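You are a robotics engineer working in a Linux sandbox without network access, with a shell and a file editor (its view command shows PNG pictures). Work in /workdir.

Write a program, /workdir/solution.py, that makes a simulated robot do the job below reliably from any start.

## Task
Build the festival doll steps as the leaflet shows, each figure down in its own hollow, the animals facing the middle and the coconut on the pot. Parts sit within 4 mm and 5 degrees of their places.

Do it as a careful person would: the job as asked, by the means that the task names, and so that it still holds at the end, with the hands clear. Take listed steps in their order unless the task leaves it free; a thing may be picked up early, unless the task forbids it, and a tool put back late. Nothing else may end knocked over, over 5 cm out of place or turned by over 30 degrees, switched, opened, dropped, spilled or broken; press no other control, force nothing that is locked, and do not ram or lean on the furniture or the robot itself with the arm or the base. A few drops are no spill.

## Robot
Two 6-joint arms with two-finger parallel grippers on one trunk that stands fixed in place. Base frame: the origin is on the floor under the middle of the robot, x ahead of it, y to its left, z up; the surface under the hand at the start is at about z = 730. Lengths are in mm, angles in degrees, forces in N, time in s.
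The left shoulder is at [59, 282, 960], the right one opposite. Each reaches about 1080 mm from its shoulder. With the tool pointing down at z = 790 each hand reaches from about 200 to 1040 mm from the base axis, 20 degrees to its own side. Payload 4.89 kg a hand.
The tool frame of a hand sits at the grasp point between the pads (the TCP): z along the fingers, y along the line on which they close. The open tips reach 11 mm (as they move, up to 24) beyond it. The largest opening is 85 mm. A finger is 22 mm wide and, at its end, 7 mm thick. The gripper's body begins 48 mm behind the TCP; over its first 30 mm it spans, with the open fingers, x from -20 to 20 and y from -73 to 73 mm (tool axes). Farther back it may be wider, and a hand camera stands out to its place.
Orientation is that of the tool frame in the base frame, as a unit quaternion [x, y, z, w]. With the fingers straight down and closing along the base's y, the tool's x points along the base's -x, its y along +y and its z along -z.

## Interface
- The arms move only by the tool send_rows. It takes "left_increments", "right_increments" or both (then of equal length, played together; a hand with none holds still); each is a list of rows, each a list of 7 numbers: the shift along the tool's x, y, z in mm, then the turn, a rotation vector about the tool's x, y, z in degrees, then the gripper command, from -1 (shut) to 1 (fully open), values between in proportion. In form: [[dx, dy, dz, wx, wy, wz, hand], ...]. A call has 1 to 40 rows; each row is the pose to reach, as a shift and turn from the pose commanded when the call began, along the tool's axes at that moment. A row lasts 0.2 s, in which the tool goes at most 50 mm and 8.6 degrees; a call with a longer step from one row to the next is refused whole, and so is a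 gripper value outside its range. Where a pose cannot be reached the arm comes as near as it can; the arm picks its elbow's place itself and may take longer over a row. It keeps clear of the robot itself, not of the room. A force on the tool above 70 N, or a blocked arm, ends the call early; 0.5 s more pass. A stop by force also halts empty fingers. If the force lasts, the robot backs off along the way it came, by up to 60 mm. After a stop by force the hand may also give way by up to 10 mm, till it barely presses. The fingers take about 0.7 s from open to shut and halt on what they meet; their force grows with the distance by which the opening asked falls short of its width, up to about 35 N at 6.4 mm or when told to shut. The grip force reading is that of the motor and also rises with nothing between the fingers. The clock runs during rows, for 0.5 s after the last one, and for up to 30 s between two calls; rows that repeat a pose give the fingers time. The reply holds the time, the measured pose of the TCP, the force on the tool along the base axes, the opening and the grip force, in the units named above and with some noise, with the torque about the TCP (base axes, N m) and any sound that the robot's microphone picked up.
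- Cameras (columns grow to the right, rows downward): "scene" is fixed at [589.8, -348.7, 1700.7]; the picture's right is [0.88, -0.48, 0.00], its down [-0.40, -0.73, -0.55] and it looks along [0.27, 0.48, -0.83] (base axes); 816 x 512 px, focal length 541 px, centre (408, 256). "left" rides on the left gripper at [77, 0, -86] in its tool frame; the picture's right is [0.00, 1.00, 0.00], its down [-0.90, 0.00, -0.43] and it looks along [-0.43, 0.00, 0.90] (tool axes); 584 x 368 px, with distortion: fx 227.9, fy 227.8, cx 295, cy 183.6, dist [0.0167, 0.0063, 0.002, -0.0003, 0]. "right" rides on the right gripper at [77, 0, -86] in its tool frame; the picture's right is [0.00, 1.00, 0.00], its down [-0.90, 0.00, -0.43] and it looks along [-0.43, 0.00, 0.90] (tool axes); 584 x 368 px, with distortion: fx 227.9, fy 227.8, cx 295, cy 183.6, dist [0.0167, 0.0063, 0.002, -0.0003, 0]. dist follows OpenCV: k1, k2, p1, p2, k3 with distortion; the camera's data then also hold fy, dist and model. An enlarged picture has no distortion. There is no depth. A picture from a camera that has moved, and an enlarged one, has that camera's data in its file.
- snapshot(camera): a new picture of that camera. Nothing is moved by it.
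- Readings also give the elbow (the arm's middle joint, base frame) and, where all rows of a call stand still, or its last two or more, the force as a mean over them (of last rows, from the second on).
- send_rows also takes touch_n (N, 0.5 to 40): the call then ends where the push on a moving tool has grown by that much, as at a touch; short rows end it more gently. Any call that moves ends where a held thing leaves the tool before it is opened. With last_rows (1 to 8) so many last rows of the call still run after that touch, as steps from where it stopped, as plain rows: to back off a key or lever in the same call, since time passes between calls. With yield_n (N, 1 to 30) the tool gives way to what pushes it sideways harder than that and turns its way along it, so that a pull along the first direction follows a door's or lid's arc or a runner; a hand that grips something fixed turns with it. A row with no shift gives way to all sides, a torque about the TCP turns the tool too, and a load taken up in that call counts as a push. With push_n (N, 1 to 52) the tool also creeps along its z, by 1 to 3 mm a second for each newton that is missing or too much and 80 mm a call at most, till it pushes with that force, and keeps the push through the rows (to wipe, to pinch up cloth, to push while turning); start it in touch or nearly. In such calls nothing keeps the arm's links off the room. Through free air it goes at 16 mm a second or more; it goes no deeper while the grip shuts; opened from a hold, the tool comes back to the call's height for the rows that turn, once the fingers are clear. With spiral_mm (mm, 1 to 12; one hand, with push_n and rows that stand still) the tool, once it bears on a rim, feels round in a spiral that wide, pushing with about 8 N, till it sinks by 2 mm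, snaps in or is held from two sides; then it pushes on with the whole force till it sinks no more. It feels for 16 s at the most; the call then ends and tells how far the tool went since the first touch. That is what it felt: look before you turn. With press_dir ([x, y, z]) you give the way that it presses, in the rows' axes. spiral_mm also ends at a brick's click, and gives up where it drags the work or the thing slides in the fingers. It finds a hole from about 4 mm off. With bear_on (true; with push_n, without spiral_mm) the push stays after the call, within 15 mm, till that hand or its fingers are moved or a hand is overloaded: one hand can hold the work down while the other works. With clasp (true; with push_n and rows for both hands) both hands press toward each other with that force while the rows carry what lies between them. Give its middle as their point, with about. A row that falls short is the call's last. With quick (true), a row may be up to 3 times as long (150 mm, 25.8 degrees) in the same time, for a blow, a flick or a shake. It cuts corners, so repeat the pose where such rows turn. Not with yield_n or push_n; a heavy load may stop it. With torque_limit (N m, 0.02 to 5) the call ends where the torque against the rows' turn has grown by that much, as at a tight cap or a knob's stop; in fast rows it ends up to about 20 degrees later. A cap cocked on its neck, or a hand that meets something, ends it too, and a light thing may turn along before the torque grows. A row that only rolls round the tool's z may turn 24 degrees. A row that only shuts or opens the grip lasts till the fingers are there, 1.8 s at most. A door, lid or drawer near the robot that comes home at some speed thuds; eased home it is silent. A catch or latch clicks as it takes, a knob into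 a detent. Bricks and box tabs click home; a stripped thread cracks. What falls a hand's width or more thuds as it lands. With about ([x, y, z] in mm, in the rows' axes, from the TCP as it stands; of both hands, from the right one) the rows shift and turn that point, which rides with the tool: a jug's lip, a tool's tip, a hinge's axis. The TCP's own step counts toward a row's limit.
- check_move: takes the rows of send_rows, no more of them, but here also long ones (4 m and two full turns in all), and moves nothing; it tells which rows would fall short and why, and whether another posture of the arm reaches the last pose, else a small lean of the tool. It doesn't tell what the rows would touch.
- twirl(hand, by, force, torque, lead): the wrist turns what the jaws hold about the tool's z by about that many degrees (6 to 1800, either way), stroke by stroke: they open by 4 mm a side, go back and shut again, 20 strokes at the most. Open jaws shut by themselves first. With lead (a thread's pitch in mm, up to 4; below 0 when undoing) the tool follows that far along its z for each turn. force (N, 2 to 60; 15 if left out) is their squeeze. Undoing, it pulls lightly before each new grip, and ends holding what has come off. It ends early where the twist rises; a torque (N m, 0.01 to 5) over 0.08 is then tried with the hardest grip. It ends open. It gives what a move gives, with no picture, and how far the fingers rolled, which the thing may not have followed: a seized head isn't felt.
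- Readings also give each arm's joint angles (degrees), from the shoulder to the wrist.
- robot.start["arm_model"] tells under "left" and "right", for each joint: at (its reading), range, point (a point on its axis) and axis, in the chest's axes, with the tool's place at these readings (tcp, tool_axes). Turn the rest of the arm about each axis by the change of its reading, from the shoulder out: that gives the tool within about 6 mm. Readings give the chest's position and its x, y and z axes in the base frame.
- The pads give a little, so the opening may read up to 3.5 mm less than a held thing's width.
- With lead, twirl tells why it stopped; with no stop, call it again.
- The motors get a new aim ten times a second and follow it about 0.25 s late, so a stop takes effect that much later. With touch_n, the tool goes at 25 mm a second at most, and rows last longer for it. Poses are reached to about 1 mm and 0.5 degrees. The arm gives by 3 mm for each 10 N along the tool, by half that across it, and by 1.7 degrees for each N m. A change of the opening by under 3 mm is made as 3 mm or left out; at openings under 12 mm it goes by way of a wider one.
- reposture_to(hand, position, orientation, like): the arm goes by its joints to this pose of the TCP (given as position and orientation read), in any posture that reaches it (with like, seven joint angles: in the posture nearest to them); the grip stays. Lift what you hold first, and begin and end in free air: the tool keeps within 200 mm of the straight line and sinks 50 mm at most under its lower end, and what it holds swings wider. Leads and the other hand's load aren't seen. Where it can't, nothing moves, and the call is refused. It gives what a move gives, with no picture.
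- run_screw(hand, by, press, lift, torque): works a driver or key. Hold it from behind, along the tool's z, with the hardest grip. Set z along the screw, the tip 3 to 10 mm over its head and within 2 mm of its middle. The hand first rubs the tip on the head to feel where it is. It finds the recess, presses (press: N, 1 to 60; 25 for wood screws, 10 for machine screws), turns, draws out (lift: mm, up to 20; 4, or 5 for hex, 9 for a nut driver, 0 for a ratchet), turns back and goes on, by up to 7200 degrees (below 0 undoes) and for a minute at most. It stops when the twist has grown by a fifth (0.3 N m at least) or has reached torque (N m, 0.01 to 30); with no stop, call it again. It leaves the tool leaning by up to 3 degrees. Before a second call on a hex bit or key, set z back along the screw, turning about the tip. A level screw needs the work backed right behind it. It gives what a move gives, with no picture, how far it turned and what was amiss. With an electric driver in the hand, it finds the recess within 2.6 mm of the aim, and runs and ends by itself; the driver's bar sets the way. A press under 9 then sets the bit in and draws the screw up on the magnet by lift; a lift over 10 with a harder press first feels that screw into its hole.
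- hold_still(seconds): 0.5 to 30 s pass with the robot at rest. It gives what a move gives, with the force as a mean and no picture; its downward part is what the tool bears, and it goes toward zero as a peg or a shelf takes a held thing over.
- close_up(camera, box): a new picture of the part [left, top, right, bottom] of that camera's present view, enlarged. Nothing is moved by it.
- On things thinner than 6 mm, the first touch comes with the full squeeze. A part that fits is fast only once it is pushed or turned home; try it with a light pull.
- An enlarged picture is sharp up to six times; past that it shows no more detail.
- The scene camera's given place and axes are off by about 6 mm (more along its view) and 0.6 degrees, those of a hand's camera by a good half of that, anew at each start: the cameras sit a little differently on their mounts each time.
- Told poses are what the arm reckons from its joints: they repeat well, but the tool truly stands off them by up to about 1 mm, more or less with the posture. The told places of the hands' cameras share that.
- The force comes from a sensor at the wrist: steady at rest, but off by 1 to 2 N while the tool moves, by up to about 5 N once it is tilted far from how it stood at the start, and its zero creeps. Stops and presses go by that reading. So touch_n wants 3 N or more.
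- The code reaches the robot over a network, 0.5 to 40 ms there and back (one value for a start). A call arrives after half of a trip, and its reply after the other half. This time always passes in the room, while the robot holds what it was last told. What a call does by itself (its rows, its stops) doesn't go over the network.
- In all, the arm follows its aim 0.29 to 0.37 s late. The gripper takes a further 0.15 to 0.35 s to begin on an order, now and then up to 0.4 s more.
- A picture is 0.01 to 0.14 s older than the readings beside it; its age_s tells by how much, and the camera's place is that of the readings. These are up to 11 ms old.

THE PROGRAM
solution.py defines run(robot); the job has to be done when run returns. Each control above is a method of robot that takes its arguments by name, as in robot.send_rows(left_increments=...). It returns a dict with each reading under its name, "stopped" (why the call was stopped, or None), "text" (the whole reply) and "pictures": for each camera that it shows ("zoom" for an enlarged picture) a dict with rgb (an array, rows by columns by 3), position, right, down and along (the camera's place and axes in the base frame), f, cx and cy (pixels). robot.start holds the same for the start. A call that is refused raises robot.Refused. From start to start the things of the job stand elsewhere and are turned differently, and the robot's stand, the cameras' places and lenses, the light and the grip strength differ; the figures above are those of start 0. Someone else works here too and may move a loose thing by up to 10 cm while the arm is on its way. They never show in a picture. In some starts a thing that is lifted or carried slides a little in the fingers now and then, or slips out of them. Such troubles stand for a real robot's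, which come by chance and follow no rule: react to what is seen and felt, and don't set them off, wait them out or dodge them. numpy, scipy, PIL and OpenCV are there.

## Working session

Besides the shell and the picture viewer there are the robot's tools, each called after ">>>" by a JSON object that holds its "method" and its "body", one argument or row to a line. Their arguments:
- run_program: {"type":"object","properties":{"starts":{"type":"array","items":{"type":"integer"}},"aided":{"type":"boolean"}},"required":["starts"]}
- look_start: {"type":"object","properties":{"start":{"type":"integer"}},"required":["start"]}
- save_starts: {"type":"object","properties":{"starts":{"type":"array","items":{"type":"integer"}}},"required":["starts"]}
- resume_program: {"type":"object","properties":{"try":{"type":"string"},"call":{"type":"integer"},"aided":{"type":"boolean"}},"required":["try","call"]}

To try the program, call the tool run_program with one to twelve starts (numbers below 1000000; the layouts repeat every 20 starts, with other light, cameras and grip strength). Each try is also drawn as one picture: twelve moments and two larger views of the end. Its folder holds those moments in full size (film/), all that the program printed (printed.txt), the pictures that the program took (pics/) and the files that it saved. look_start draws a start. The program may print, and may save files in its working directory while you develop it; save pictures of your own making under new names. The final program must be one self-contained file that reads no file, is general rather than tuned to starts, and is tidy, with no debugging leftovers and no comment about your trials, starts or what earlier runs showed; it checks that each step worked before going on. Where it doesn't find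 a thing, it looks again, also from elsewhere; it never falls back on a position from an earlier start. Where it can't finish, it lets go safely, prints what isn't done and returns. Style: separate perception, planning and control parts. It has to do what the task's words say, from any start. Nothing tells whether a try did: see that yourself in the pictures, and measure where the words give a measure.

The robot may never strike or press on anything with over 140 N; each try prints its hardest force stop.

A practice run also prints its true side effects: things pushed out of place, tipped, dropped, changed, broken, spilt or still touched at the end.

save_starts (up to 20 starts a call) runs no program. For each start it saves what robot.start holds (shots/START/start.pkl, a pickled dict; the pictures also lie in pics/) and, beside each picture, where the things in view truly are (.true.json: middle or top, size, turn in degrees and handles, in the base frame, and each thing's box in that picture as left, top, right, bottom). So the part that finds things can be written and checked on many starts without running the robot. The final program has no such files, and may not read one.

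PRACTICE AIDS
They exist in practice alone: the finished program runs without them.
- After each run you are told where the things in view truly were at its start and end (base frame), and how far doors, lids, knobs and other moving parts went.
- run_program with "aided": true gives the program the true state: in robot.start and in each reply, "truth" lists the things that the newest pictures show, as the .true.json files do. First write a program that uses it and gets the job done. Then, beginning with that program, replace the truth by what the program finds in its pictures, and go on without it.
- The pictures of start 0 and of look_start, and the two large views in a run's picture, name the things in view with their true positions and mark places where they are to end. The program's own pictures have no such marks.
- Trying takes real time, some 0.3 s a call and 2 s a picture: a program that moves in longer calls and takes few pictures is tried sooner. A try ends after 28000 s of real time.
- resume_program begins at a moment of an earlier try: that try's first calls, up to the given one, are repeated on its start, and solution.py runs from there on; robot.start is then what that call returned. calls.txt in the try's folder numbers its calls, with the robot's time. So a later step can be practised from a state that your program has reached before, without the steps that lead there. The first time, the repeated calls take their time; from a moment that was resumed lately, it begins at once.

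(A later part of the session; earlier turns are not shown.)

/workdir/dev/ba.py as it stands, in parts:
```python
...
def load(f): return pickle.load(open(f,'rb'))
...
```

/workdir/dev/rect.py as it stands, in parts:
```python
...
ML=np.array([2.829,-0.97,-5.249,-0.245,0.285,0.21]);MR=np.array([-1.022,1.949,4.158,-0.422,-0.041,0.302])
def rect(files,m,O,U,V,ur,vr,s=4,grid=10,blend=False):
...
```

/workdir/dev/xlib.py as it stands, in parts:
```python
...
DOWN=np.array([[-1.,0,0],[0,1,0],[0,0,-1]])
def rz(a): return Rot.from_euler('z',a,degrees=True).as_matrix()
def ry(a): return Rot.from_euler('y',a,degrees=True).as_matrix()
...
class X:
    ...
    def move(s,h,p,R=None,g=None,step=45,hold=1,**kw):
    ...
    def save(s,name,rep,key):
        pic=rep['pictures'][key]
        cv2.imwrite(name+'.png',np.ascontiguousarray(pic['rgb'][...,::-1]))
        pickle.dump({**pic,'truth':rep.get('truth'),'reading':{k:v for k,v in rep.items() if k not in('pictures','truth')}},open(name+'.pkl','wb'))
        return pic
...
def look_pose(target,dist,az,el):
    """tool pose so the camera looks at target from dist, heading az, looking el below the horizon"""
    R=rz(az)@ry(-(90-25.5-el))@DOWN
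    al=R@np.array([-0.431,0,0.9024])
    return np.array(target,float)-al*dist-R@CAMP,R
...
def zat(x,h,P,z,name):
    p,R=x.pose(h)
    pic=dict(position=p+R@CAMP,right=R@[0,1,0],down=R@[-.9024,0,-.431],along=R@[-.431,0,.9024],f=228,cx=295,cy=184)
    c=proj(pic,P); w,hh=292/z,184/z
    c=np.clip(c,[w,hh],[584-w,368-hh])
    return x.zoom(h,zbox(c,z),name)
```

View /workdir/view/a.png

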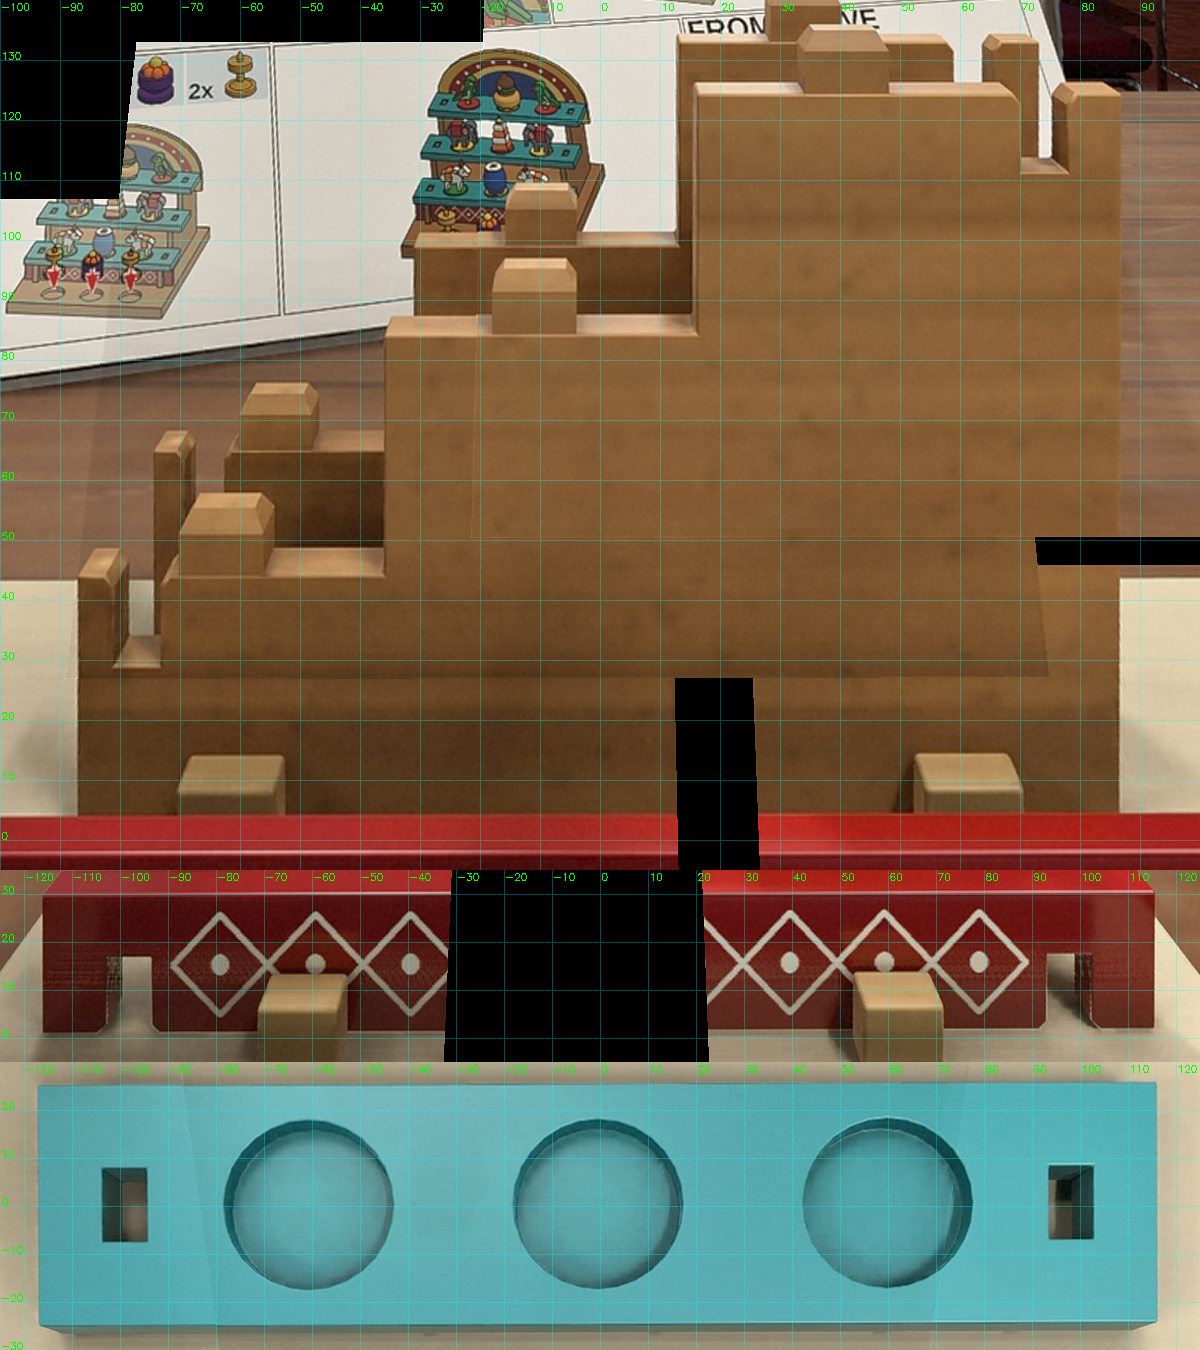

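View /workdir/view/b.png

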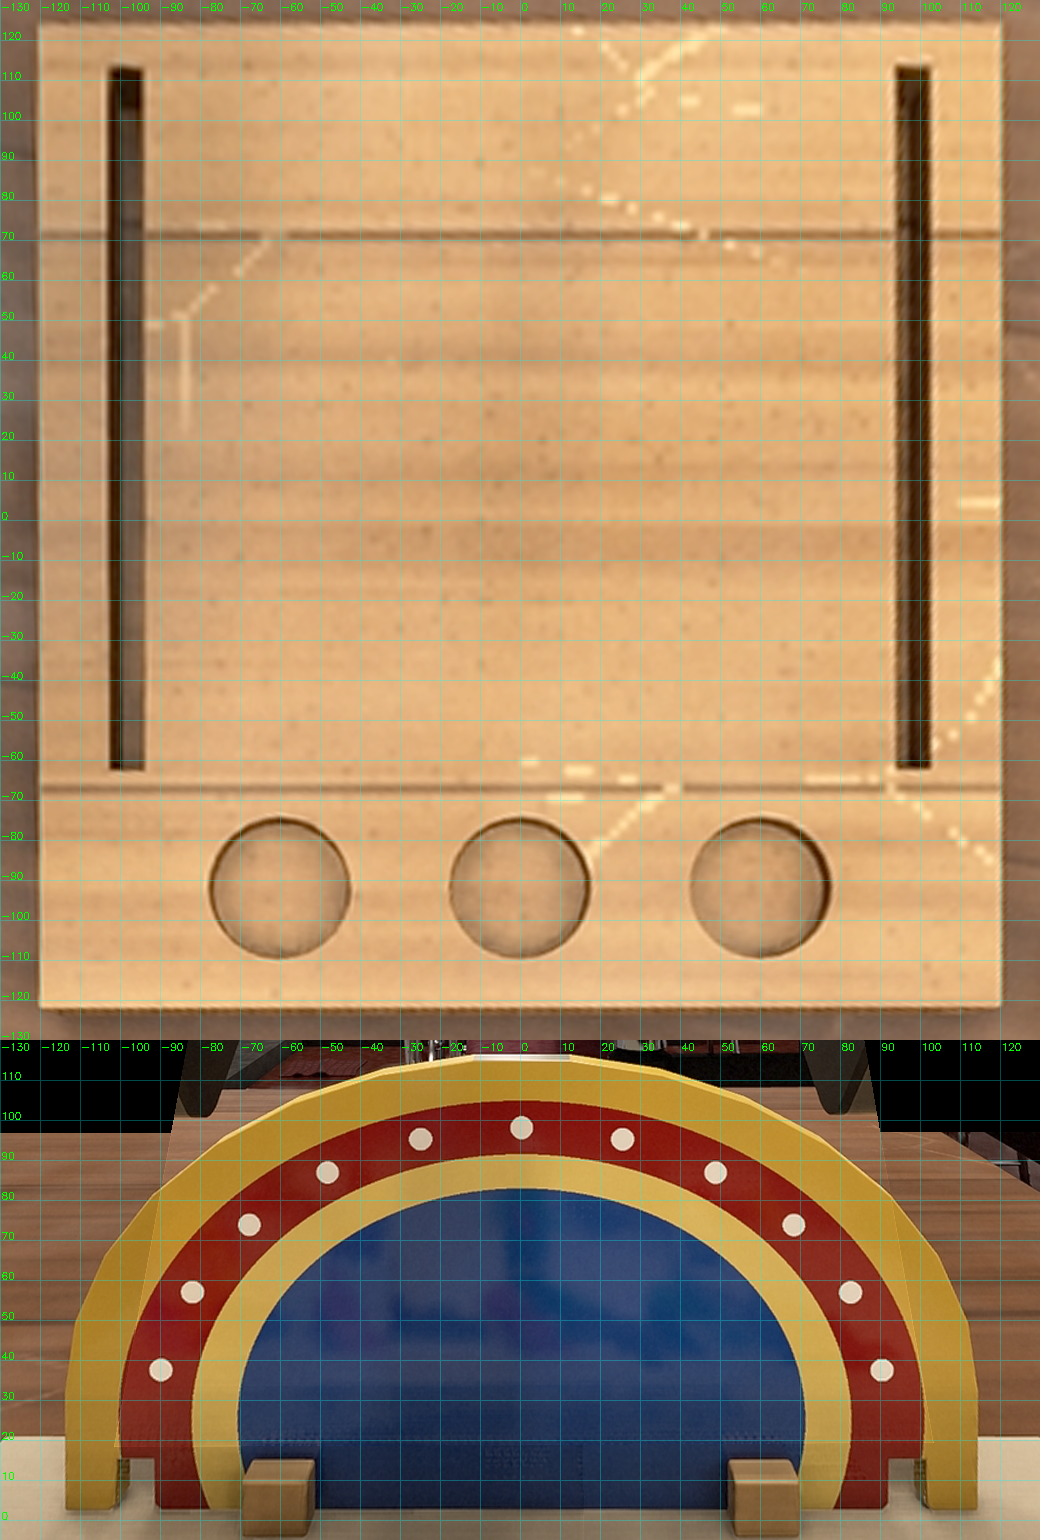

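```bash
cd /workdir; python3 - <<'E'
import sys; sys.path.insert(0,'dev')
from rect import *
R='runs/006_start2/'
def L(f):
    p=load(R+f+'.pkl'); p['rgb']=(255*(p['rgb']/255.)**.55).astype('u1'); return p
ims=[rect([L(f'grip{k}')],MR,(560,188,1000),(1,0,0),(0,0,1),(-10,85),(-30,160),s=4) for k in (0,1,2)]
ims.append(rect([L('grip3')],MR,(560,192,1000),(1,0,0),(0,0,1),(-110,70),(-30,160),s=4))
cv2.imwrite('view/a.png',np.hstack(ims))
E
```

```text
(no output)
```

View /workdir/view/a.png

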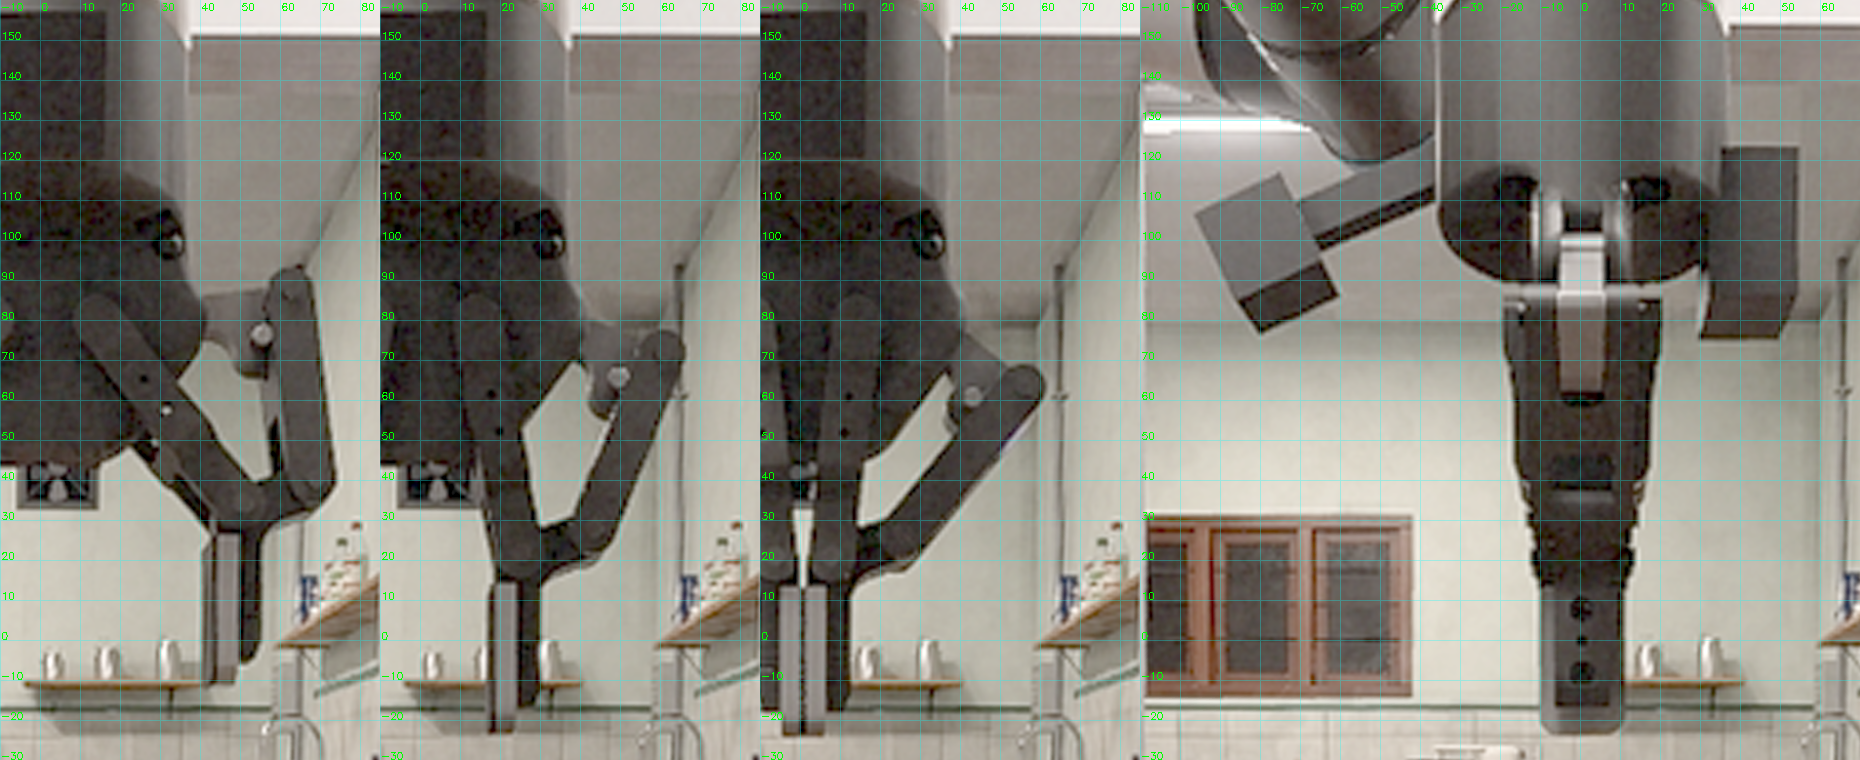

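```bash
mkdir -p /workdir/src; cd /workdir; cat > src/a_geometry.py <<'E'
"""Builds the festival doll steps with a two-armed robot.

The file has five parts: geometry, the models of the things, perception,
planning and control, followed by the job itself. Lengths are in mm, angles in
degrees, poses are 4 x 4 matrices in the robot's base frame.
"""
import itertools
from dataclasses import dataclass, field

import cv2
import numpy as np
from scipy.spatial import ConvexHull
from scipy.spatial.transform import Rotation

# =============================================================================
# Geometry
# =============================================================================

X, Y, Z = np.eye(3)


def unit(v):
    v = np.asarray(v, float)
    return v / np.maximum(np.linalg.norm(v, axis=-1, keepdims=True), 1e-12)


def frame(rotation=None, origin=(0, 0, 0)):
    pose = np.eye(4)
    if rotation is not None:
        pose[:3, :3] = rotation
    pose[:3, 3] = origin
    return pose


def shift(x=0.0, y=0.0, z=0.0):
    return frame(None, (x, y, z))


def turn(axis, degrees):
    return frame(cv2.Rodrigues(np.radians(degrees) * np.asarray(axis, float))[0])


def twist(step):
    """The pose for a shift and a rotation vector, given as six numbers."""
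    return frame(cv2.Rodrigues(np.radians(np.asarray(step[3:6], float)))[0], step[:3])


def untwist(pose):
    return np.r_[pose[:3, 3], Rotation.from_matrix(pose[:3, :3]).as_rotvec(degrees=True)]


def inverse(pose):
    return frame(pose[:3, :3].T, -pose[:3, :3].T @ pose[:3, 3])


def carry(pose, points):
    return np.asarray(points, float) @ pose[:3, :3].T + pose[:3, 3]


def apart(a, b):
    """The distance and the angle between two poses."""
    step = untwist(inverse(a) @ b)
    return np.linalg.norm(step[:3]), np.linalg.norm(step[3:])


def between(a, b, share):
    return a @ twist(share * untwist(inverse(a) @ b))


def heading(pose):
    return np.degrees(np.arctan2(pose[1, 0], pose[0, 0]))


def lean(pose):
    return np.degrees(np.arccos(np.clip(pose[2, 2], -1, 1)))


def wrap(degrees):
    return (degrees + 180.0) % 360.0 - 180.0


def box(x0, x1, y0, y1, z0, z1):
    return np.array(list(itertools.product((x0, x1), (y0, y1), (z0, z1))), float)


def prism(outline, width, middle=0.0):
    """An outline in x and z, drawn out along y."""
    return np.array([(x, middle + s * width / 2, z) for x, z in outline for s in (-1, 1)], float)


def circle(x, y, radius, corners=24):
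    a = np.arange(corners) * 2 * np.pi / corners
    return np.c_[x + radius * np.cos(a), y + radius * np.sin(a)]


def lathe(profile, corners=24):
    """A profile of (radius, height) turned about z."""
    return np.vstack([np.c_[circle(0, 0, r, corners), np.full(corners, z)] for r, z in profile])


def level(outline, z):
    return np.c_[np.asarray(outline, float), np.full(len(outline), z)]


def rectangle(x, y, dx, dy):
    return [(x - dx / 2, y - dy / 2), (x + dx / 2, y - dy / 2), (x + dx / 2, y + dy / 2), (x - dx / 2, y + dy / 2)]


def along(a, b, spacing):
    count = max(1, int(round(np.linalg.norm(b - a) / spacing)))
    return a + (b - a) * ((np.arange(count) + 0.5) / count)[:, None]


class Solids:
    """A union of convex solids, each given by its corner points."""

    def __init__(self, pieces):
        self.hulls = [ConvexHull(points) for points in pieces]
        planes = [h.equations[np.unique(h.equations.round(3) + 0.0, axis=0, return_index=True)[1]] for h in self.hulls]
        self.first = np.cumsum([0] + [len(p) for p in planes[:-1]])
        self.planes = np.vstack(planes).astype(np.float32)
        self.corners = np.vstack([h.points[h.vertices] for h in self.hulls])
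        self.low, self.high = self.corners.min(0), self.corners.max(0)
        self.middle = (self.low + self.high) / 2
        self.radius = np.linalg.norm(self.corners - self.middle, axis=1).max()

    def heights(self, points):
        return np.asarray(points, np.float32) @ self.planes[:, :3].T + self.planes[:, 3]

    def gaps(self, points):
        """How far each point lies outside each solid (never overstated; below 0 inside)."""
        return np.maximum.reduceat(self.heights(points), self.first, axis=1)

    def gap(self, points):
        return self.gaps(points).min(1)

    def hides(self, points, eye, skin=0.2):
        """Whether the line from each point to the eye passes through a solid."""
        hidden = np.zeros(len(points), bool)
        near = np.linalg.norm(np.cross(self.middle - eye, unit(points - eye)), axis=1) < self.radius - min(skin, 0)
        if near.any():
            start = self.heights(points[near]) + np.float32(skin)
            slope = self.heights(eye[None]) + np.float32(skin) - start
            cut = -start / np.where(np.abs(slope) < 1e-6, np.float32(1e-6), slope)
            enter = np.maximum.reduceat(np.where(slope <= -1e-6, cut, 0), self.first, axis=1)
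            leave = np.minimum.reduceat(np.where(slope > -1e-6, cut, 1), self.first, axis=1)
            hidden[near] = (np.maximum(enter, 0) < np.minimum(leave, 1)).any(1)
        return hidden

    def edges(self):
        """Each edge as (index of its solid, one end, other end, normals of its two faces)."""
        for index, hull in enumerate(self.hulls):
            normals = hull.equations[:, :3]
            for face, others in enumerate(hull.neighbors):
                for k, other in enumerate(others):
                    if other > face and normals[face] @ normals[other] < 0.9999:
                        a, b = hull.points[np.delete(hull.simplices[face], k)]
                        yield index, a, b, normals[face], normals[other]

    def surface(self, spacing):
        """Evenly spread points on the outside, with their normals and the index of their solid."""
        rng = np.random.default_rng(0)
        found = []
        for index, hull in enumerate(self.hulls):
            triangles = hull.points[hull.simplices]
            area = np.linalg.norm(np.cross(triangles[:, 1] - triangles[:, 0], triangles[:, 2] - triangles[:, 0]), axis=1) / 2
            count = int(np.ceil(area.sum() / spacing ** 2))
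            pick = np.searchsorted(np.cumsum(area), (np.arange(count) + 0.5) * area.sum() / count)
            points = np.einsum("nk,nkd->nd", rng.dirichlet((1, 1, 1), count), triangles[pick])
            found.append(np.c_[points, hull.equations[pick, :3], np.full(count, index)])
        found = np.vstack(found)
        found = found[self.gap(found[:, :3] + 0.1 * found[:, 3:6]) > 0]
        return found[:, :3], found[:, 3:6], found[:, 6].astype(int)


class Shape(Solids):
    """Coloured solids, with points on the edges and faces by which a camera knows them."""

    def __init__(self, pieces, lines=(), paint=None, spacing=2.0):
        super().__init__([points for _, points in pieces])
        colours = np.array([colour for colour, _ in pieces])
        self._sample_edges(colours, lines, spacing)
        self.face_points, self.face_normals, owner = self.surface(1.5 * spacing)
        self.face_colours = colours[owner].astype("U12")
        if paint:
            self.face_colours = paint(self.face_points, self.face_normals, self.face_colours)

    def _sample_edges(self, colours, lines, spacing):
        rows = [np.c_[p, np.tile(np.r_[unit(b - a), n1, n2, index], (len(p), 1))]
                for index, a, b, n1, n2 in self.edges() for p in [along(a, b, spacing)]]
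        rows = np.vstack(rows)
        points, n1, n2, owner = rows[:, :3], rows[:, 6:9], rows[:, 9:12], rows[:, 12].astype(int)
        alike = colours[owner][:, None] == colours[None, :]
        alike[np.arange(len(rows)), owner] = False
        sharp = np.einsum("ij,ij->i", n1, n2) < np.cos(np.radians(38))
        keep = self.gap(points) > -0.05
        for a, b in ((n1, n2), (n2, n1)):
            onward = unit(b - a * np.einsum("ij,ij->i", a, b)[:, None])
            below, above = (((self.gaps(points + 0.3 * onward + s * a) < 0) & alike).any(1) for s in (-0.03, 0.03))
            keep &= ~(below & ~above)
        rows = np.c_[rows[:, :12], sharp][keep]
        for line in lines:
            for a, b in zip(line[:-1], line[1:]):
                p = along(a, b, spacing)
                rows = np.vstack([rows, np.c_[p, np.tile(np.r_[unit(b - a), np.zeros(6), 1], (len(p), 1))]])
        self.edge_points, self.edge_tangents = rows[:, :3], rows[:, 3:6]
        self.edge_normals, self.edge_sharp = rows[:, 6:12].reshape(-1, 2, 3), rows[:, 12] > 0

    def seen_edges(self, eye):
        """Indices of the edge points that show from the eye (in the shape's frame), and which are outline."""
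        facing = np.einsum("nkd,nd->nk", self.edge_normals, eye - self.edge_points) > 0
        outline = facing[:, 0] != facing[:, 1]
        index = np.flatnonzero(outline | (self.edge_sharp & (facing.any(1) | ~self.edge_normals.any((1, 2)))))
        index = index[~self.hides(self.edge_points[index], eye)]
        return index, outline[index]


def loop(points):
    return np.vstack([points, points[:1]])

E
cat > dev/m0.py <<'E'
def base_shape(gw=9.,gl=175.2,gv=24.5,gu=98.,hv=-92.5,hr=17.7,hu=60.,W=240.,L=245.):
    lines=[loop(level(rectangle(gv,s*gu,gl,gw),18)) for s in(-1,1)]+[loop(level(circle(hv,k*hu,hr,32),18)) for k in(-1,0,1)]
    return Shape([('pale',box(-L/2,L/2,-W/2,W/2,0,18))],lines,spacing=3)
def tread_shape(hw=9.4,hl=15.6,gu=98.5,hr=17.7,hu=60.,W=232.,L=50.):
    lines=[loop(level(rectangle(0,s*gu,hl,hw),11)) for s in(-1,1)]+[loop(level(circle(0,k*hu,hr,32),11)) for k in(-1,0,1)]
    return Shape([('teal',box(-L/2,L/2,-W/2,W/2,0,11))],lines,spacing=3)
E
cat > dev/t1.py <<'E'
exec(open('src/a_geometry.py').read()); exec(open('dev/m0.py').read())
import pickle
from scipy.optimize import least_squares
class V:
    def __init__(s,f):
        p=pickle.load(open(f,'rb')); s.p=p; s.f,s.c=p['f'],np.array([p['cx'],p['cy']])
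        R=np.array([p['right'],p['down'],p['along']]).T; u,_,v=np.linalg.svd(R); s.told=frame(u@v,p['position'])
        s.img=cv2.GaussianBlur(p['rgb'].astype('f4'),(0,0),.7)
    def proj(s,cam,P):
        c=carry(inverse(cam),P); return s.c+s.f*c[:,:2]/c[:,2:]
def match(v,cam,shape,T,rad,extra=None):
    eye=carry(inverse(T),cam[:3,3]); i,ol=shape.seen_edges(eye); P=shape.edge_points[i]
    uv=v.proj(cam,carry(T,P)); t=unit(v.proj(cam,carry(T,P+.1*shape.edge_tangents[i]))-uv); n=np.c_[-t[:,1],t[:,0]]
    h,w=v.img.shape[:2]; ok=(uv[:,0]>rad)&(uv[:,1]>rad)&(uv[:,0]<w-rad)&(uv[:,1]<h-rad)
    P,uv,t,n=P[ok],uv[ok],t[ok],n[ok]
    if not len(P): return P,uv,n
    s=np.arange(-rad-1,rad+1.01,.5); prof=0
    for k in(-1.5,0,1.5):
        q=(uv[:,None]+s[None,:,None]*n[:,None]+k*t[:,None]).astype('f4'); prof=prof+cv2.remap(v.img,q[...,0],q[...,1],cv2.INTER_CUBIC)/3
    g=np.linalg.norm(prof[:,2:]-prof[:,:-2],axis=2); j=g[:,1:-1].argmax(1)+1; r=np.arange(len(g))
    a,b,c=g[r,j-1],g[r,j],g[r,j+1]; off=s[1:-1][j]+.5*.5*(a-c)/np.minimum(a-2*b+c,-1e-6)
    ok=(b>6)&(b>=a)&(b>=c)&(prof.max(2).max(1)>60)
    return P[ok],(uv+off[:,None]*n)[ok],n[ok]
if __name__=='__main__':
    Vs=[V(f'runs/006_start2/cl{k}.pkl') for k in range(12)]
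    B=base_shape(); T0=shift(855,229,730)@turn(Z,10); m=np.array([2.829,-0.97,-5.249,-0.245,0.285,0.21])
    CP=[]
    for k,v in enumerate(Vs):
        cam=v.told@twist(m); T=T0.copy()
        for rad in(5,3,2,2):
            P,q,n=match(v,cam,B,T,rad); ok=P[:,2]>17; P,q,n=P[ok],q[ok],n[ok]
            f=lambda x:((v.proj(cam,carry(T@twist(x),P))-q)*n).sum(1)
            s=least_squares(f,np.zeros(6),loss='cauchy',f_scale=.3); T=T@twist(s.x)
        print(k,len(P),np.round(np.median(abs(s.fun)),2),np.round(untwist(inverse(T0)@T),2)); CP.append(inverse(cam)@T)
    x=np.r_[m,np.zeros(6),0,0,0]
    for rad in(4,2,2):
        M=[match(v,v.told@twist(x[:6]),B,T0@twist(x[6:12]),rad) for v in Vs]; M=[(P[P[:,2]>17],q[P[:,2]>17],n[P[:,2]>17]) for P,q,n in M]
        def f(x): return np.concatenate([((v.c+x[12:14]+(v.proj(v.told@twist(x[:6]),carry(T0@twist(x[6:12]),P))-v.c)*(1+x[14]/100)-q)*n).sum(1) for v,(P,q,n) in zip(Vs,M)]+[x[12:14]*100])
        s=least_squares(f,x,loss='cauchy',f_scale=.3); x=s.x; print(np.round(x,3),np.median(abs(s.fun)))
E
time python3 dev/t1.py
```

```text
0 586 0.08 [ 0.44  0.2   0.92 -0.02 -0.14  0.06]
1 562 0.08 [ 0.7   0.22  1.06  0.02 -0.03  0.08]
2 511 0.08 [ 0.76  0.13  0.97 -0.07  0.1   0.14]
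3 592 0.08 [ 0.59 -0.05  1.13 -0.03 -0.14  0.05]
4 542 0.08 [ 0.62  0.18  1.06 -0.15 -0.21  0.07]
5 514 0.08 [ 0.62 -0.1   1.09 -0.12 -0.05  0.06]
6 592 0.08 [ 0.49  0.44  0.77 -0.03 -0.15  0.08]
7 652 0.09 [ 0.45  0.2   0.81 -0.04 -0.11  0.07]
8 579 0.1 [ 0.47  0.21  0.96 -0.09 -0.12  0.07]
9 619 0.07 [ 0.64 -0.07  0.91  0.06 -0.16  0.06]
10 508 0.11 [ 0.42  0.54  1.28 -0.01 -0.16  0.08]
11 664 0.08 [ 0.65  0.21  0.78 -0.05 -0.12  0.07]
[ 2.721e+00 -1.121e+00 -4.659e+00 -1.290e-01  2.950e-01  1.760e-01
  5.560e-01  1.120e-01  7.090e-01 -3.700e-02 -1.210e-01  9.300e-02
 -1.000e-03 -7.790e-01 -8.800e-02] 0.16701187012633562
[ 2.722e+00 -1.138e+00 -4.663e+00 -1.260e-01  2.940e-01  1.780e-01
  5.540e-01  1.140e-01  7.130e-01 -3.800e-02 -1.200e-01  9.200e-02
 -2.000e-03 -8.180e-01 -8.600e-02] 0.1637693379318535
[ 2.723e+00 -1.133e+00 -4.665e+00 -1.250e-01  2.940e-01  1.780e-01
  5.550e-01  1.130e-01  7.140e-01 -3.800e-02 -1.190e-01  9.100e-02
 -2.000e-03 -8.210e-01 -8.500e-02] 0.1638303389082639
real	0m3.504s
user	0m4.308s
sys	0m0.239s
```

```bash
cd /workdir; cat >> dev/m0.py <<'E'
def side_shape():
    pieces=[prism([(-87,0),(-81,0),(-81,42.5),(-82.5,44),(-87,44)],8),box(-81,-73,-4,4,0,29),
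      prism([(-73,0),(-36,0),(-36,44),(-71.5,44),(-73,42.5)],8),box(-36,16,-4,4,0,84),
      prism([(16,0),(70,0),(70,122.5),(68.5,124),(16,124)],8),box(70,78,-4,4,0,111),
      prism([(78,0),(87,0),(87,124),(79.5,124),(78,122.5)],8)]
    for x,z in((-63,44),(-11,84),(41,124)):
        pieces.append(np.vstack([box(x-7,x+7,-4,4,z,z+6),box(x-5,x+5,-2,2,z+6,z+9)]))
    return Shape([('wood',p) for p in pieces])
def apron_shape():
    pcs=[[(-116,0),(-104,0),(-102.5,1.5),(-102.5,29),(-116,29)],[(-102.5,15),(-93.5,15),(-93.5,29),(-102.5,29)]]
    pcs+=[[(-x,z) for x,z in p] for p in pcs]+[[(-92,0),(92,0),(93.5,1.5),(93.5,29),(-93.5,29),(-93.5,1.5)]]
    return Shape([('red',carry(turn(Z,90),prism(p,7))) for p in pcs])
E
cat > dev/t2.py <<'E'
exec(open('dev/t1.py').read().split("if __name__")[0])
from collections import defaultdict
m=np.array([2.721,-1.121,-4.659,-.129,.295,.176])
def study(files,S,T0,m,sel=lambda P:P[:,0]<1e9,joint=False,prior=0):
    out=defaultdict(list)
    Vs=[V(f) for f in files]
    for G in ([Vs] if joint else [[v] for v in Vs]):
        T=T0.copy()
        for rad in(8,5,3,2):
            M=[match(v,v.told@twist(m),S,T,rad) for v in G]; M=[(P[sel(P)],q[sel(P)],n[sel(P)]) for P,q,n in M]
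            f=lambda x:np.concatenate([((v.proj(v.told@twist(m),carry(T@twist(x),P))-q)*n).sum(1) for v,(P,q,n) in zip(G,M)]+[prior*x])
            s=least_squares(f,np.zeros(6),loss='cauchy',f_scale=.3); T=T@twist(s.x)
        print(len(s.fun),np.round(np.median(abs(s.fun)),2),np.round(untwist(inverse(T0)@T),2))
        for v in G:
            cam=v.told@twist(m); P,q,n=match(v,cam,S,T,4); ok=sel(P);P,q,n=P[ok],q[ok],n[ok]
            yield v,cam,T,P,q,n
def report(gen,axis):
    out=defaultdict(list)
    for v,cam,T,P,q,n in gen:
        if not len(P): continue
        C=inverse(T)@cam; d=np.c_[(q-v.c)/v.f,np.ones(len(q))]@C[:3,:3].T; o=C[:3,3]
        Q=o+d*((P[:,axis]-o[axis])/d[:,axis])[:,None]
        for p,qq in zip(P,Q):
            t=S.edge_tangents[np.linalg.norm(S.edge_points-p,axis=1).argmin()]
            k=np.abs(t).argmax()
            if abs(t[k])>.9999 and k!=axis:
                a=3-k-axis; out[('xyz'[a],round(p[a],1),round(p[axis],1))].append(qq[a])
            elif axis==2 and k!=axis:
                c=np.array([HV,60*np.round(p[1]/60),p[2]]); out[('circ',c[1])].append(qq-c)
    for k in sorted(out):
        if k[0]=='circ':
            q=np.array(out[k])[:,:2]; s=least_squares(lambda x:np.linalg.norm(q-x[:2],axis=1)-x[2],[0,0,17],loss='cauchy',f_scale=.1); print(k,np.round(s.x,2),end='; ')
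        elif len(out[k])>2: print(k[0],*k[1:],'->',round(np.median(out[k]),2),f'({len(out[k])})',end='; ')
    print()
if __name__=='__main__':
    S=base_shape();HV=-92.5
    report(study([f'runs/006_start2/cl{k}.pkl' for k in(0,1,2,4,5,7,8,9,11)],S,shift(855.5,229,731)@turn(Z,10),m,lambda P:P[:,2]>17),2)
    R='runs/005_start2/'
    S=tread_shape();HV=0
    report(study([R+f'tread_{k}.pkl' for k in range(3)],S,shift(743.3,536.5,738.7),m,lambda P:P[:,2]>10,True),2)
    S=side_shape()
    report(study([R+f'side{j}_{k}.pkl' for j in (0,1,) for k in range(5)],S,shift(906.5,537,738.7)@turn(Z,-90),m,lambda P:P[:,2]>20,True),1)
    S=apron_shape()
    report(study([R+f'side{j}_{k}.pkl' for j in (0,1) for k in (3,4)],S,shift(867.5,537,738.7),m,joint=True),0)
E
time python3 dev/t2.py
```

```text
592 0.08 [-0.46  0.29 -0.89 -0.01 -0.03  0.1 ]
568 0.08 [ 0.16 -0.09 -0.7  -0.09  0.    0.11]
517 0.08 [ 0.63  0.04 -0.74 -0.14  0.01  0.17]
548 0.08 [ 0.05  0.69 -0.71 -0.03 -0.21  0.1 ]
520 0.08 [ 0.47  0.23 -0.63 -0.08 -0.16  0.09]
658 0.09 [-0.04  0.2  -1.08 -0.04  0.01  0.1 ]
585 0.1 [-0.51 -0.03 -0.75 -0.08 -0.    0.05]
625 0.07 [-0.23  0.23 -0.89  0.07 -0.05  0.12]
670 0.08 [-0.27  0.29 -1.11 -0.04 -0.    0.11]
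('circ', np.float64(-60.0)) [-0.14  0.09 17.68]; ('circ', np.float64(0.0)) [-0.11  0.05 17.7 ]; ('circ', np.float64(60.0)) [-1.000e-01 -1.000e-02  1.771e+01]; x -122.5 18.0 -> -122.45 (602); x -63.1 18.0 -> -63.24 (51); x 112.1 18.0 -> 112.06 (42); x 122.5 18.0 -> 122.48 (543); y -120.0 18.0 -> -120.02 (620); y -102.5 18.0 -> -102.44 (468); y -93.5 18.0 -> -93.61 (482); y 93.5 18.0 -> 93.54 (480); y 102.5 18.0 -> 102.54 (482); y 120.0 18.0 -> 119.95 (597); 
516 0.19 [-0.71 -0.09 -0.19  0.08  1.69  0.24]
('circ', np.float64(-60.0)) [-0.05 -0.02 17.66]; ('circ', np.float64(0.0)) [-0.05  0.02 17.68]; ('circ', np.float64(60.0)) [-1.000e-02  1.000e-02  1.768e+01]; x -25.0 11.0 -> -24.98 (127); x -7.8 11.0 -> -7.78 (6); x 7.8 11.0 -> 7.77 (6); x 25.0 11.0 -> 24.99 (132); y -116.0 11.0 -> -115.96 (17); y -103.2 11.0 -> -102.79 (5); y -93.8 11.0 -> -93.3 (5); y 93.8 11.0 -> 93.32 (5); y 103.2 11.0 -> 102.8 (5); y 116.0 11.0 -> 116.01 (17); 
1539 0.42 [-0.07  0.05 -1.3   0.45 -0.02  0.54]
x -87.0 -4.0 -> -86.87 (63); x -81.0 -4.0 -> -80.71 (35); x -81.0 4.0 -> -81.18 (40); x -73.0 -4.0 -> -73.19 (36); x -70.0 -4.0 -> -70.17 (16); x -56.0 -4.0 -> -55.87 (13); x -56.0 4.0 -> -56.01 (12); x -36.0 -4.0 -> -35.98 (83); x -18.0 -4.0 -> -18.03 (15); x -4.0 -4.0 -> -3.86 (16); x 16.0 -4.0 -> 15.92 (70); x 16.0 4.0 -> 16.11 (79); x 34.0 -4.0 -> 33.77 (6); x 34.0 4.0 -> 33.97 (10); x 48.0 -4.0 -> 48.01 (11); x 70.0 -4.0 -> 70.17 (12); x 78.0 -4.0 -> 77.98 (12); x 78.0 4.0 -> 78.27 (11); x 87.0 -4.0 -> 86.93 (102); z 29.0 -4.0 -> 29.03 (24); z 29.0 4.0 -> 28.93 (15); z 44.0 -4.0 -> 43.98 (78); z 44.0 4.0 -> 43.93 (46); z 53.0 -2.0 -> 54.3 (10); z 53.0 2.0 -> 52.19 (16); z 84.0 -4.0 -> 84.04 (90); z 84.0 4.0 -> 83.99 (90); z 93.0 -2.0 -> 94.28 (13); z 93.0 2.0 -> 92.86 (15); z 111.0 -4.0 ->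 110.81 (8); z 111.0 4.0 -> 111.1 (5); z 124.0 -4.0 -> 123.98 (73); z 124.0 4.0 -> 124.11 (69); z 133.0 2.0 -> 133.98 (12); 
627 0.51 [-0.14  0.13 -0.49 -0.04 -0.33  0.22]
y -116.0 -3.5 -> -115.93 (28); y -102.5 -3.5 -> -102.73 (14); y -102.5 3.5 -> -103.31 (3); y -93.5 -3.5 -> -93.24 (14); y 93.5 -3.5 -> 93.23 (14); y 102.5 -3.5 -> 102.94 (8); y 102.5 3.5 -> 103.0 (4); y 116.0 -3.5 -> 115.9 (28); z 0.0 -3.5 -> 0.11 (126); z 15.0 -3.5 -> 15.66 (8); z 29.0 -3.5 -> 29.08 (183); z 29.0 3.5 -> 28.84 (183); 
real	0m6.597s
user	0m6.134s
sys	0m0.283s
```

```bash
cd /workdir; cat > dev/e1.py <<'E'
def run(robot):
    x=X(robot)
    def aim(h,T,d,az,tilt,roll,name,z=1.5):
        R=rz(az)@ry(-tilt)@DOWN@rz(roll)
        p=np.array(T,float)-R[:,2]*d
        x.move(h,p,R,hold=2)
        zat(x,h,np.array(T)*.5+.5*(p+R@[0,0,d*.7]),z,name)
    x.move('left',[600,600,1050],DOWN)
    T=(830,200,748)
    for k,(d,az,tilt,roll) in enumerate([(170,45,40,0),(170,45,40,-70),(170,45,40,0),(170,45,40,70),(170,45,40,140),(170,45,40,70),(170,60,55,0),(220,20,40,0)]):
        aim('right',T,d,az,tilt,roll,f'cr{k}')
    F=dict(eleA=(708,24),drum=(708,-36),lampA=(707,-96),pot=(706,-156),coco=(705,-216),parA=(793,22),cowA=(794,-98),lampB=(791,-158),eleB=(788,-218),bask=(884,21),tower=(883,-39),parB=(880,-99),cowB=(879,-159))
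    def side(h,n,az,el,d=190,tag=''):
        P=np.array([*F[n],765.]); p,R=look_pose(P,d,az,el); x.move(h,p,R,hold=2); zat(x,h,P,5.5,'s_'+n+tag)
    x.move('right',[620,-50,900],ry(-55)@DOWN)
    for n in('eleA','drum','lampA','pot','coco'): side('right',n,0,5)
    x.move('right',[680,-330,900],rz(45)@ry(-55)@DOWN)
    side('right','eleB',89,8); side('right','cowB',89,8,220)
    x.move('right',[750,-300,950],rz(45)@ry(-40)@DOWN)
    x.move('right',[600,-350,1000],DOWN)
    x.move('left',[800,150,950],rz(-91)@ry(-50)@DOWN)
    side('left','parA',-91,10); side('left','bask',-91,10); side('left','eleA',-91,10)
    side('left','tower',-65,16,220)
    x.move('left',[800,150,950],rz(-91)@ry(-50)@DOWN)
    x.move('left',[700,300,1000],DOWN)
E
cat dev/xlib.py dev/e1.py > solution.py
```

```text
(no output)
```

>>> {"method": "run_program", "body": {
  "starts": [2],
  "aided": true
}}

```text
start 2: the program ran to its end; ended at 62 s after 46 calls; force stops 0; side effects: none; picture: runs/007_start2/film.png
truly, at the start (base frame, mm): grooved stand base middle [855.0, 229.0, 739.0], turned -80.0 degrees; stepped side middle [906.0, 537.0, 805.0], turned -90.0 degrees; stepped side middle [945.0, 537.0, 805.0], turned -90.0 degrees; patterned apron middle [867.0, 537.0, 752.0], turned -90.0 degrees; painted arch middle [972.0, -101.0, 795.0], turned -91.0 degrees; stand tread middle [669.0, 536.0, 743.0], turned -90.0 degrees; stand tread middle [743.0, 536.0, 743.0], turned -90.0 degrees; stand tread middle [817.0, 536.0, 743.0], turned -90.0 degrees; toy parrot middle [880.0, -99.0, 764.0], turned -1.0 degrees; toy pot middle [706.0, -156.0, 756.0], turned -91.0 degrees; toy parrot middle [793.0, 22.0, 764.0], turned -1.0 degrees; toy elephant middle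 [788.0, -218.0, 761.0], turned 179.0 degrees; toy tower middle [883.0, -39.0, 767.0], turned -91.0 degrees; toy elephant middle [708.0, 24.0, 761.0], turned 179.0 degrees; toy cow middle [794.0, -98.0, 765.0], turned -1.0 degrees; toy drum middle [708.0, -36.0, 761.0], turned -91.0 degrees
truly, at the end (base frame, mm): grooved stand base middle [855.0, 229.0, 739.0], turned -80.0 degrees; stepped side middle [906.0, 537.0, 805.0], turned -90.0 degrees; stepped side middle [945.0, 537.0, 805.0], turned -90.0 degrees; patterned apron middle [867.0, 537.0, 752.0], turned -90.0 degrees; painted arch middle [972.0, -101.0, 795.0], turned -91.0 degrees; stand tread middle [669.0, 536.0, 743.0], turned -90.0 degrees; stand tread middle [743.0, 536.0, 743.0], turned -90.0 degrees; stand tread middle [817.0, 536.0, 743.0], turned -90.0 degrees; toy parrot middle [880.0, -99.0, 764.0], turned -1.0 degrees; toy pot middle [706.0, -156.0, 756.0], turned -91.0 degrees; toy parrot middle [793.0, 22.0, 764.0], turned -1.0 degrees; toy elephant middle [788.0, -218.0, 761.0], turned 179.0 degrees; toy tower middle [883.0, -39.0, 767.0], turned -91.0 degrees; toy elephant middle [708.0, 24.0, 761.0], turned 179.0 degrees; toy cow middle [794.0, -98.0, 765.0], turned -1.0 degrees; toy drum middle [708.0, -36.0, 761.0], turned -91.0 degrees
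4] 85.2 None [17.3, 54.4, 0.0, 84.8, 185.7, 56.3, -27.8] []
right -> [697.1 151.6 916.5] at [697.2, 151.4, 916.5] [0.2, -0.5, 0.2] 85.2 None [35.7, 44.9, 0.0, 79.7, 163.7, 99.8, 12.0] []
right -> [620. -50. 900.] at [619.7, -49.6, 899.9] [0.6, 0.2, 0.0] 85.2 None [30.6, 35.8, 0.0, 115.6, 202.5, 114.5, 18.5] []
right -> [631.9  24.  804.2] at [631.4, 23.8, 804.1] [1.0, -0.9, 0.9] 85.2 None [37.3, 54.3, 0.0, 102.7, 210.3, 121.7, 21.1] []
right -> [631.9 -36.  804.2] at [631.8, -35.9, 804.4] [0.5, -0.3, 0.3] 85.2 None [32.0, 52.4, 0.0, 110.0, 217.5, 117.4, 17.5] []
right -> [630.9 -96.  804.2] at [630.2, -95.9, 804.9] [0.8, -0.7, 0.7] 85.2 None [25.9, 51.0, 0.0, 116.9, 224.5, 112.4, 13.8] []
right -> [ 629.9 -156.   804.2] at [629.8, -156.2, 804.6] [0.4, -0.3, 0.4] 85.2 None [18.8, 50.2, 0.0, 122.7, 231.0, 106.4, 9.7] []
right -> [ 628.9 -216.   804.2] at [628.6, -215.9, 804.4] [1.0, -0.3, 0.4] 85.2 None [10.8, 49.9, 0.0, 127.8, 236.7, 99.5, 5.4] []
right -> [ 680. -330.  900.] at [680.0, -330.4, 899.9] [-0.9, 0.4, 1.4] 85.2 None [-22.2, 27.2, 0.0, 125.1, 181.1, 41.0, -53.9] []
right -> [ 786.7 -291.9  808.1] at [786.6, -291.6, 807.6] [-2.2, 0.9, 1.4] 85.2 None [-16.4, 49.8, 0.0, 80.9, 108.7, 36.5, -116.6] []
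right -> [ 877.2 -262.7  812.2] at [877.1, -262.1, 812.4] [-1.7, 1.2, 1.1] 85.2 None [-12.6, 60.2, 0.0, 59.9, 103.2, 35.2, -110.3] []
right -> [ 750. -300.  950.] at [749.6, -300.1, 949.6] [0.2, 0.1, 0.6] 85.2 None [-12.4, 24.2, 0.0, 106.2, 155.0, 57.3, -49.9] []
right -> [ 600. -350. 1000.] at [599.7, -350.3, 1000.5] [0.6, 0.0, -0.6] 85.2 None [-6.8, 8.2, 0.0, 102.4, 110.6, 90.2, -6.7] []
left -> [800. 150. 950.] at [799.8, 149.7, 950.1] [0.4, 0.7, -1.3] 85.2 None [-3.8, 41.3, 0.0, 73.4, 108.9, 40.4, -97.3] []
left -> [794.3  94.4 810.6] at [794.4, 95.0, 811.2] [0.0, 0.5, -0.2] 85.2 None [-0.5, 53.5, 0.0, 77.8, 129.3, 35.5, -92.3] []
left -> [885.3  93.4 810.6] at [885.3, 93.7, 810.9] [-0.5, 0.5, -0.8] 85.2 None [-0.3, 64.6, 0.0, 54.1, 116.9, 35.5, -92.1] []
left -> [709.3  96.4 810.6] at [709.8, 96.6, 811.0] [0.1, 0.4, -1.7] 85.2 None [-0.7, 45.4, 0.0, 95.2, 138.5, 35.5, -92.6] []
left -> [842.4  48.1 826.2] at [842.4, 48.3, 827.2] [0.4, 0.6, -2.1] 85.2 None [5.8, 55.2, 0.0, 77.6, 163.1, 49.7, -48.0] []
left -> [800. 150. 950.] at [800.2, 149.9, 950.1] [-0.3, 0.2, -1.6] 85.2 None [-3.9, 41.2, 0.0, 73.6, 109.2, 40.1, -97.5] []
left -> [ 700.  300. 1000.] at [700.0, 300.1, 1000.9] [0.0, -0.4, -0.3] 85.2 None [-1.3, 22.3, 0.0, 84.0, 106.3, 90.0, -1.1] []
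```

```bash
cd /workdir; cat > dev/t3.py <<'E'
exec(open('dev/t1.py').read().split("if __name__")[0])
Vs=[V(f'runs/007_start2/cr{k}.pkl') for k in range(8)]
B=base_shape(); T0=shift(855.3,229.2,730)@turn(Z,10.1); m=np.array([-1.022,1.949,1,-0.422,-0.041,0.302])
x=np.r_[m,np.zeros(6),0,0,0]
for rad in(8,6,4,2,2):
    M=[match(v,v.told@twist(x[:6]),B,T0@twist(x[6:12]),rad) for v in Vs]; M=[(P[P[:,2]>17],q[P[:,2]>17],n[P[:,2]>17]) for P,q,n in M]
    def f(x): return np.concatenate([((v.c+x[12:14]+(v.proj(v.told@twist(x[:6]),carry(T0@twist(x[6:12]),P))-v.c)*(1+x[14]/100)-q)*n).sum(1) for v,(P,q,n) in zip(Vs,M)]+[x[12:15]*(100 if rad>2 else 1)])
    s=least_squares(f,x,loss='cauchy',f_scale=rad/6); x=s.x; print(np.round(x,2),np.median(abs(s.fun)))
np.save('dev/mr2.npy',x)
E
python3 dev/t3.py; python3 - <<'E'
import sys; sys.path.insert(0,'dev')
from rect import *
x=np.load('dev/mr2.npy');MR=x[:6];ML=np.array([2.721,-1.121,-4.659,-.129,.295,.176])
R='runs/007_start2/'
F=dict(eleA=(708,24),drum=(708,-36),lampA=(707,-96),pot=(706,-156),coco=(705,-216),parA=(793,22),cowA=(794,-98),lampB=(791,-158),eleB=(788,-218),bask=(884,21),tower=(883,-39),parB=(880,-99),cowB=(879,-159))
ims=[]
for n,m,U,off in [('drum',MR,(0,1,0),0),('lampA',MR,(0,1,0),0),('pot',MR,(0,1,0),0),('coco',MR,(0,1,0),0),('bask',ML,(1,0,0),0),('tower',ML,(1,0,0),5),('eleA',MR,(0,1,0),0),('eleB',MR,(-1,0,0),-8),('cowB',MR,(1,0,0),-6),('parA',ML,(1,0,0),6)]:
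    p=load(R+f's_{n}.pkl');o=x[12:14] if m is MR else (0,-.8);p['cx']+=o[0]*3.6;p['cy']+=o[1]*3.6
    ims.append(rect([p],m,(F[n][0],F[n][1]+off,738),U,(0,0,1),(-26,26),(-4,62),s=7.5,grid=5))
cv2.imwrite('view/a.png',np.vstack([np.hstack(ims[:5]),np.hstack(ims[5:])]))
E
```

```text
[-0.9   2.46  0.86 -0.43 -0.    0.15  0.07 -0.73  1.3  -0.11 -0.12  0.03
 -0.   -0.    0.  ] 0.17891938949636407
[-0.99  2.49  0.88 -0.42  0.02  0.15  0.08 -0.7   1.3  -0.09 -0.13  0.05
 -0.   -0.    0.  ] 0.14818052357927616
[-0.98  2.55  0.84 -0.41  0.01  0.16  0.05 -0.71  1.34 -0.07 -0.12  0.04
 -0.   -0.    0.  ] 0.14054128984627595
[-0.95  2.62  0.54 -0.26 -0.1   0.24  0.02 -0.75  1.42 -0.01 -0.09 -0.01
 -0.6  -0.92  0.15] 0.13145736953931556
[-0.9   2.63  0.53 -0.26 -0.11  0.26  0.02 -0.76  1.43  0.01 -0.08 -0.04
 -0.59 -0.94  0.15] 0.13577538468675465
```

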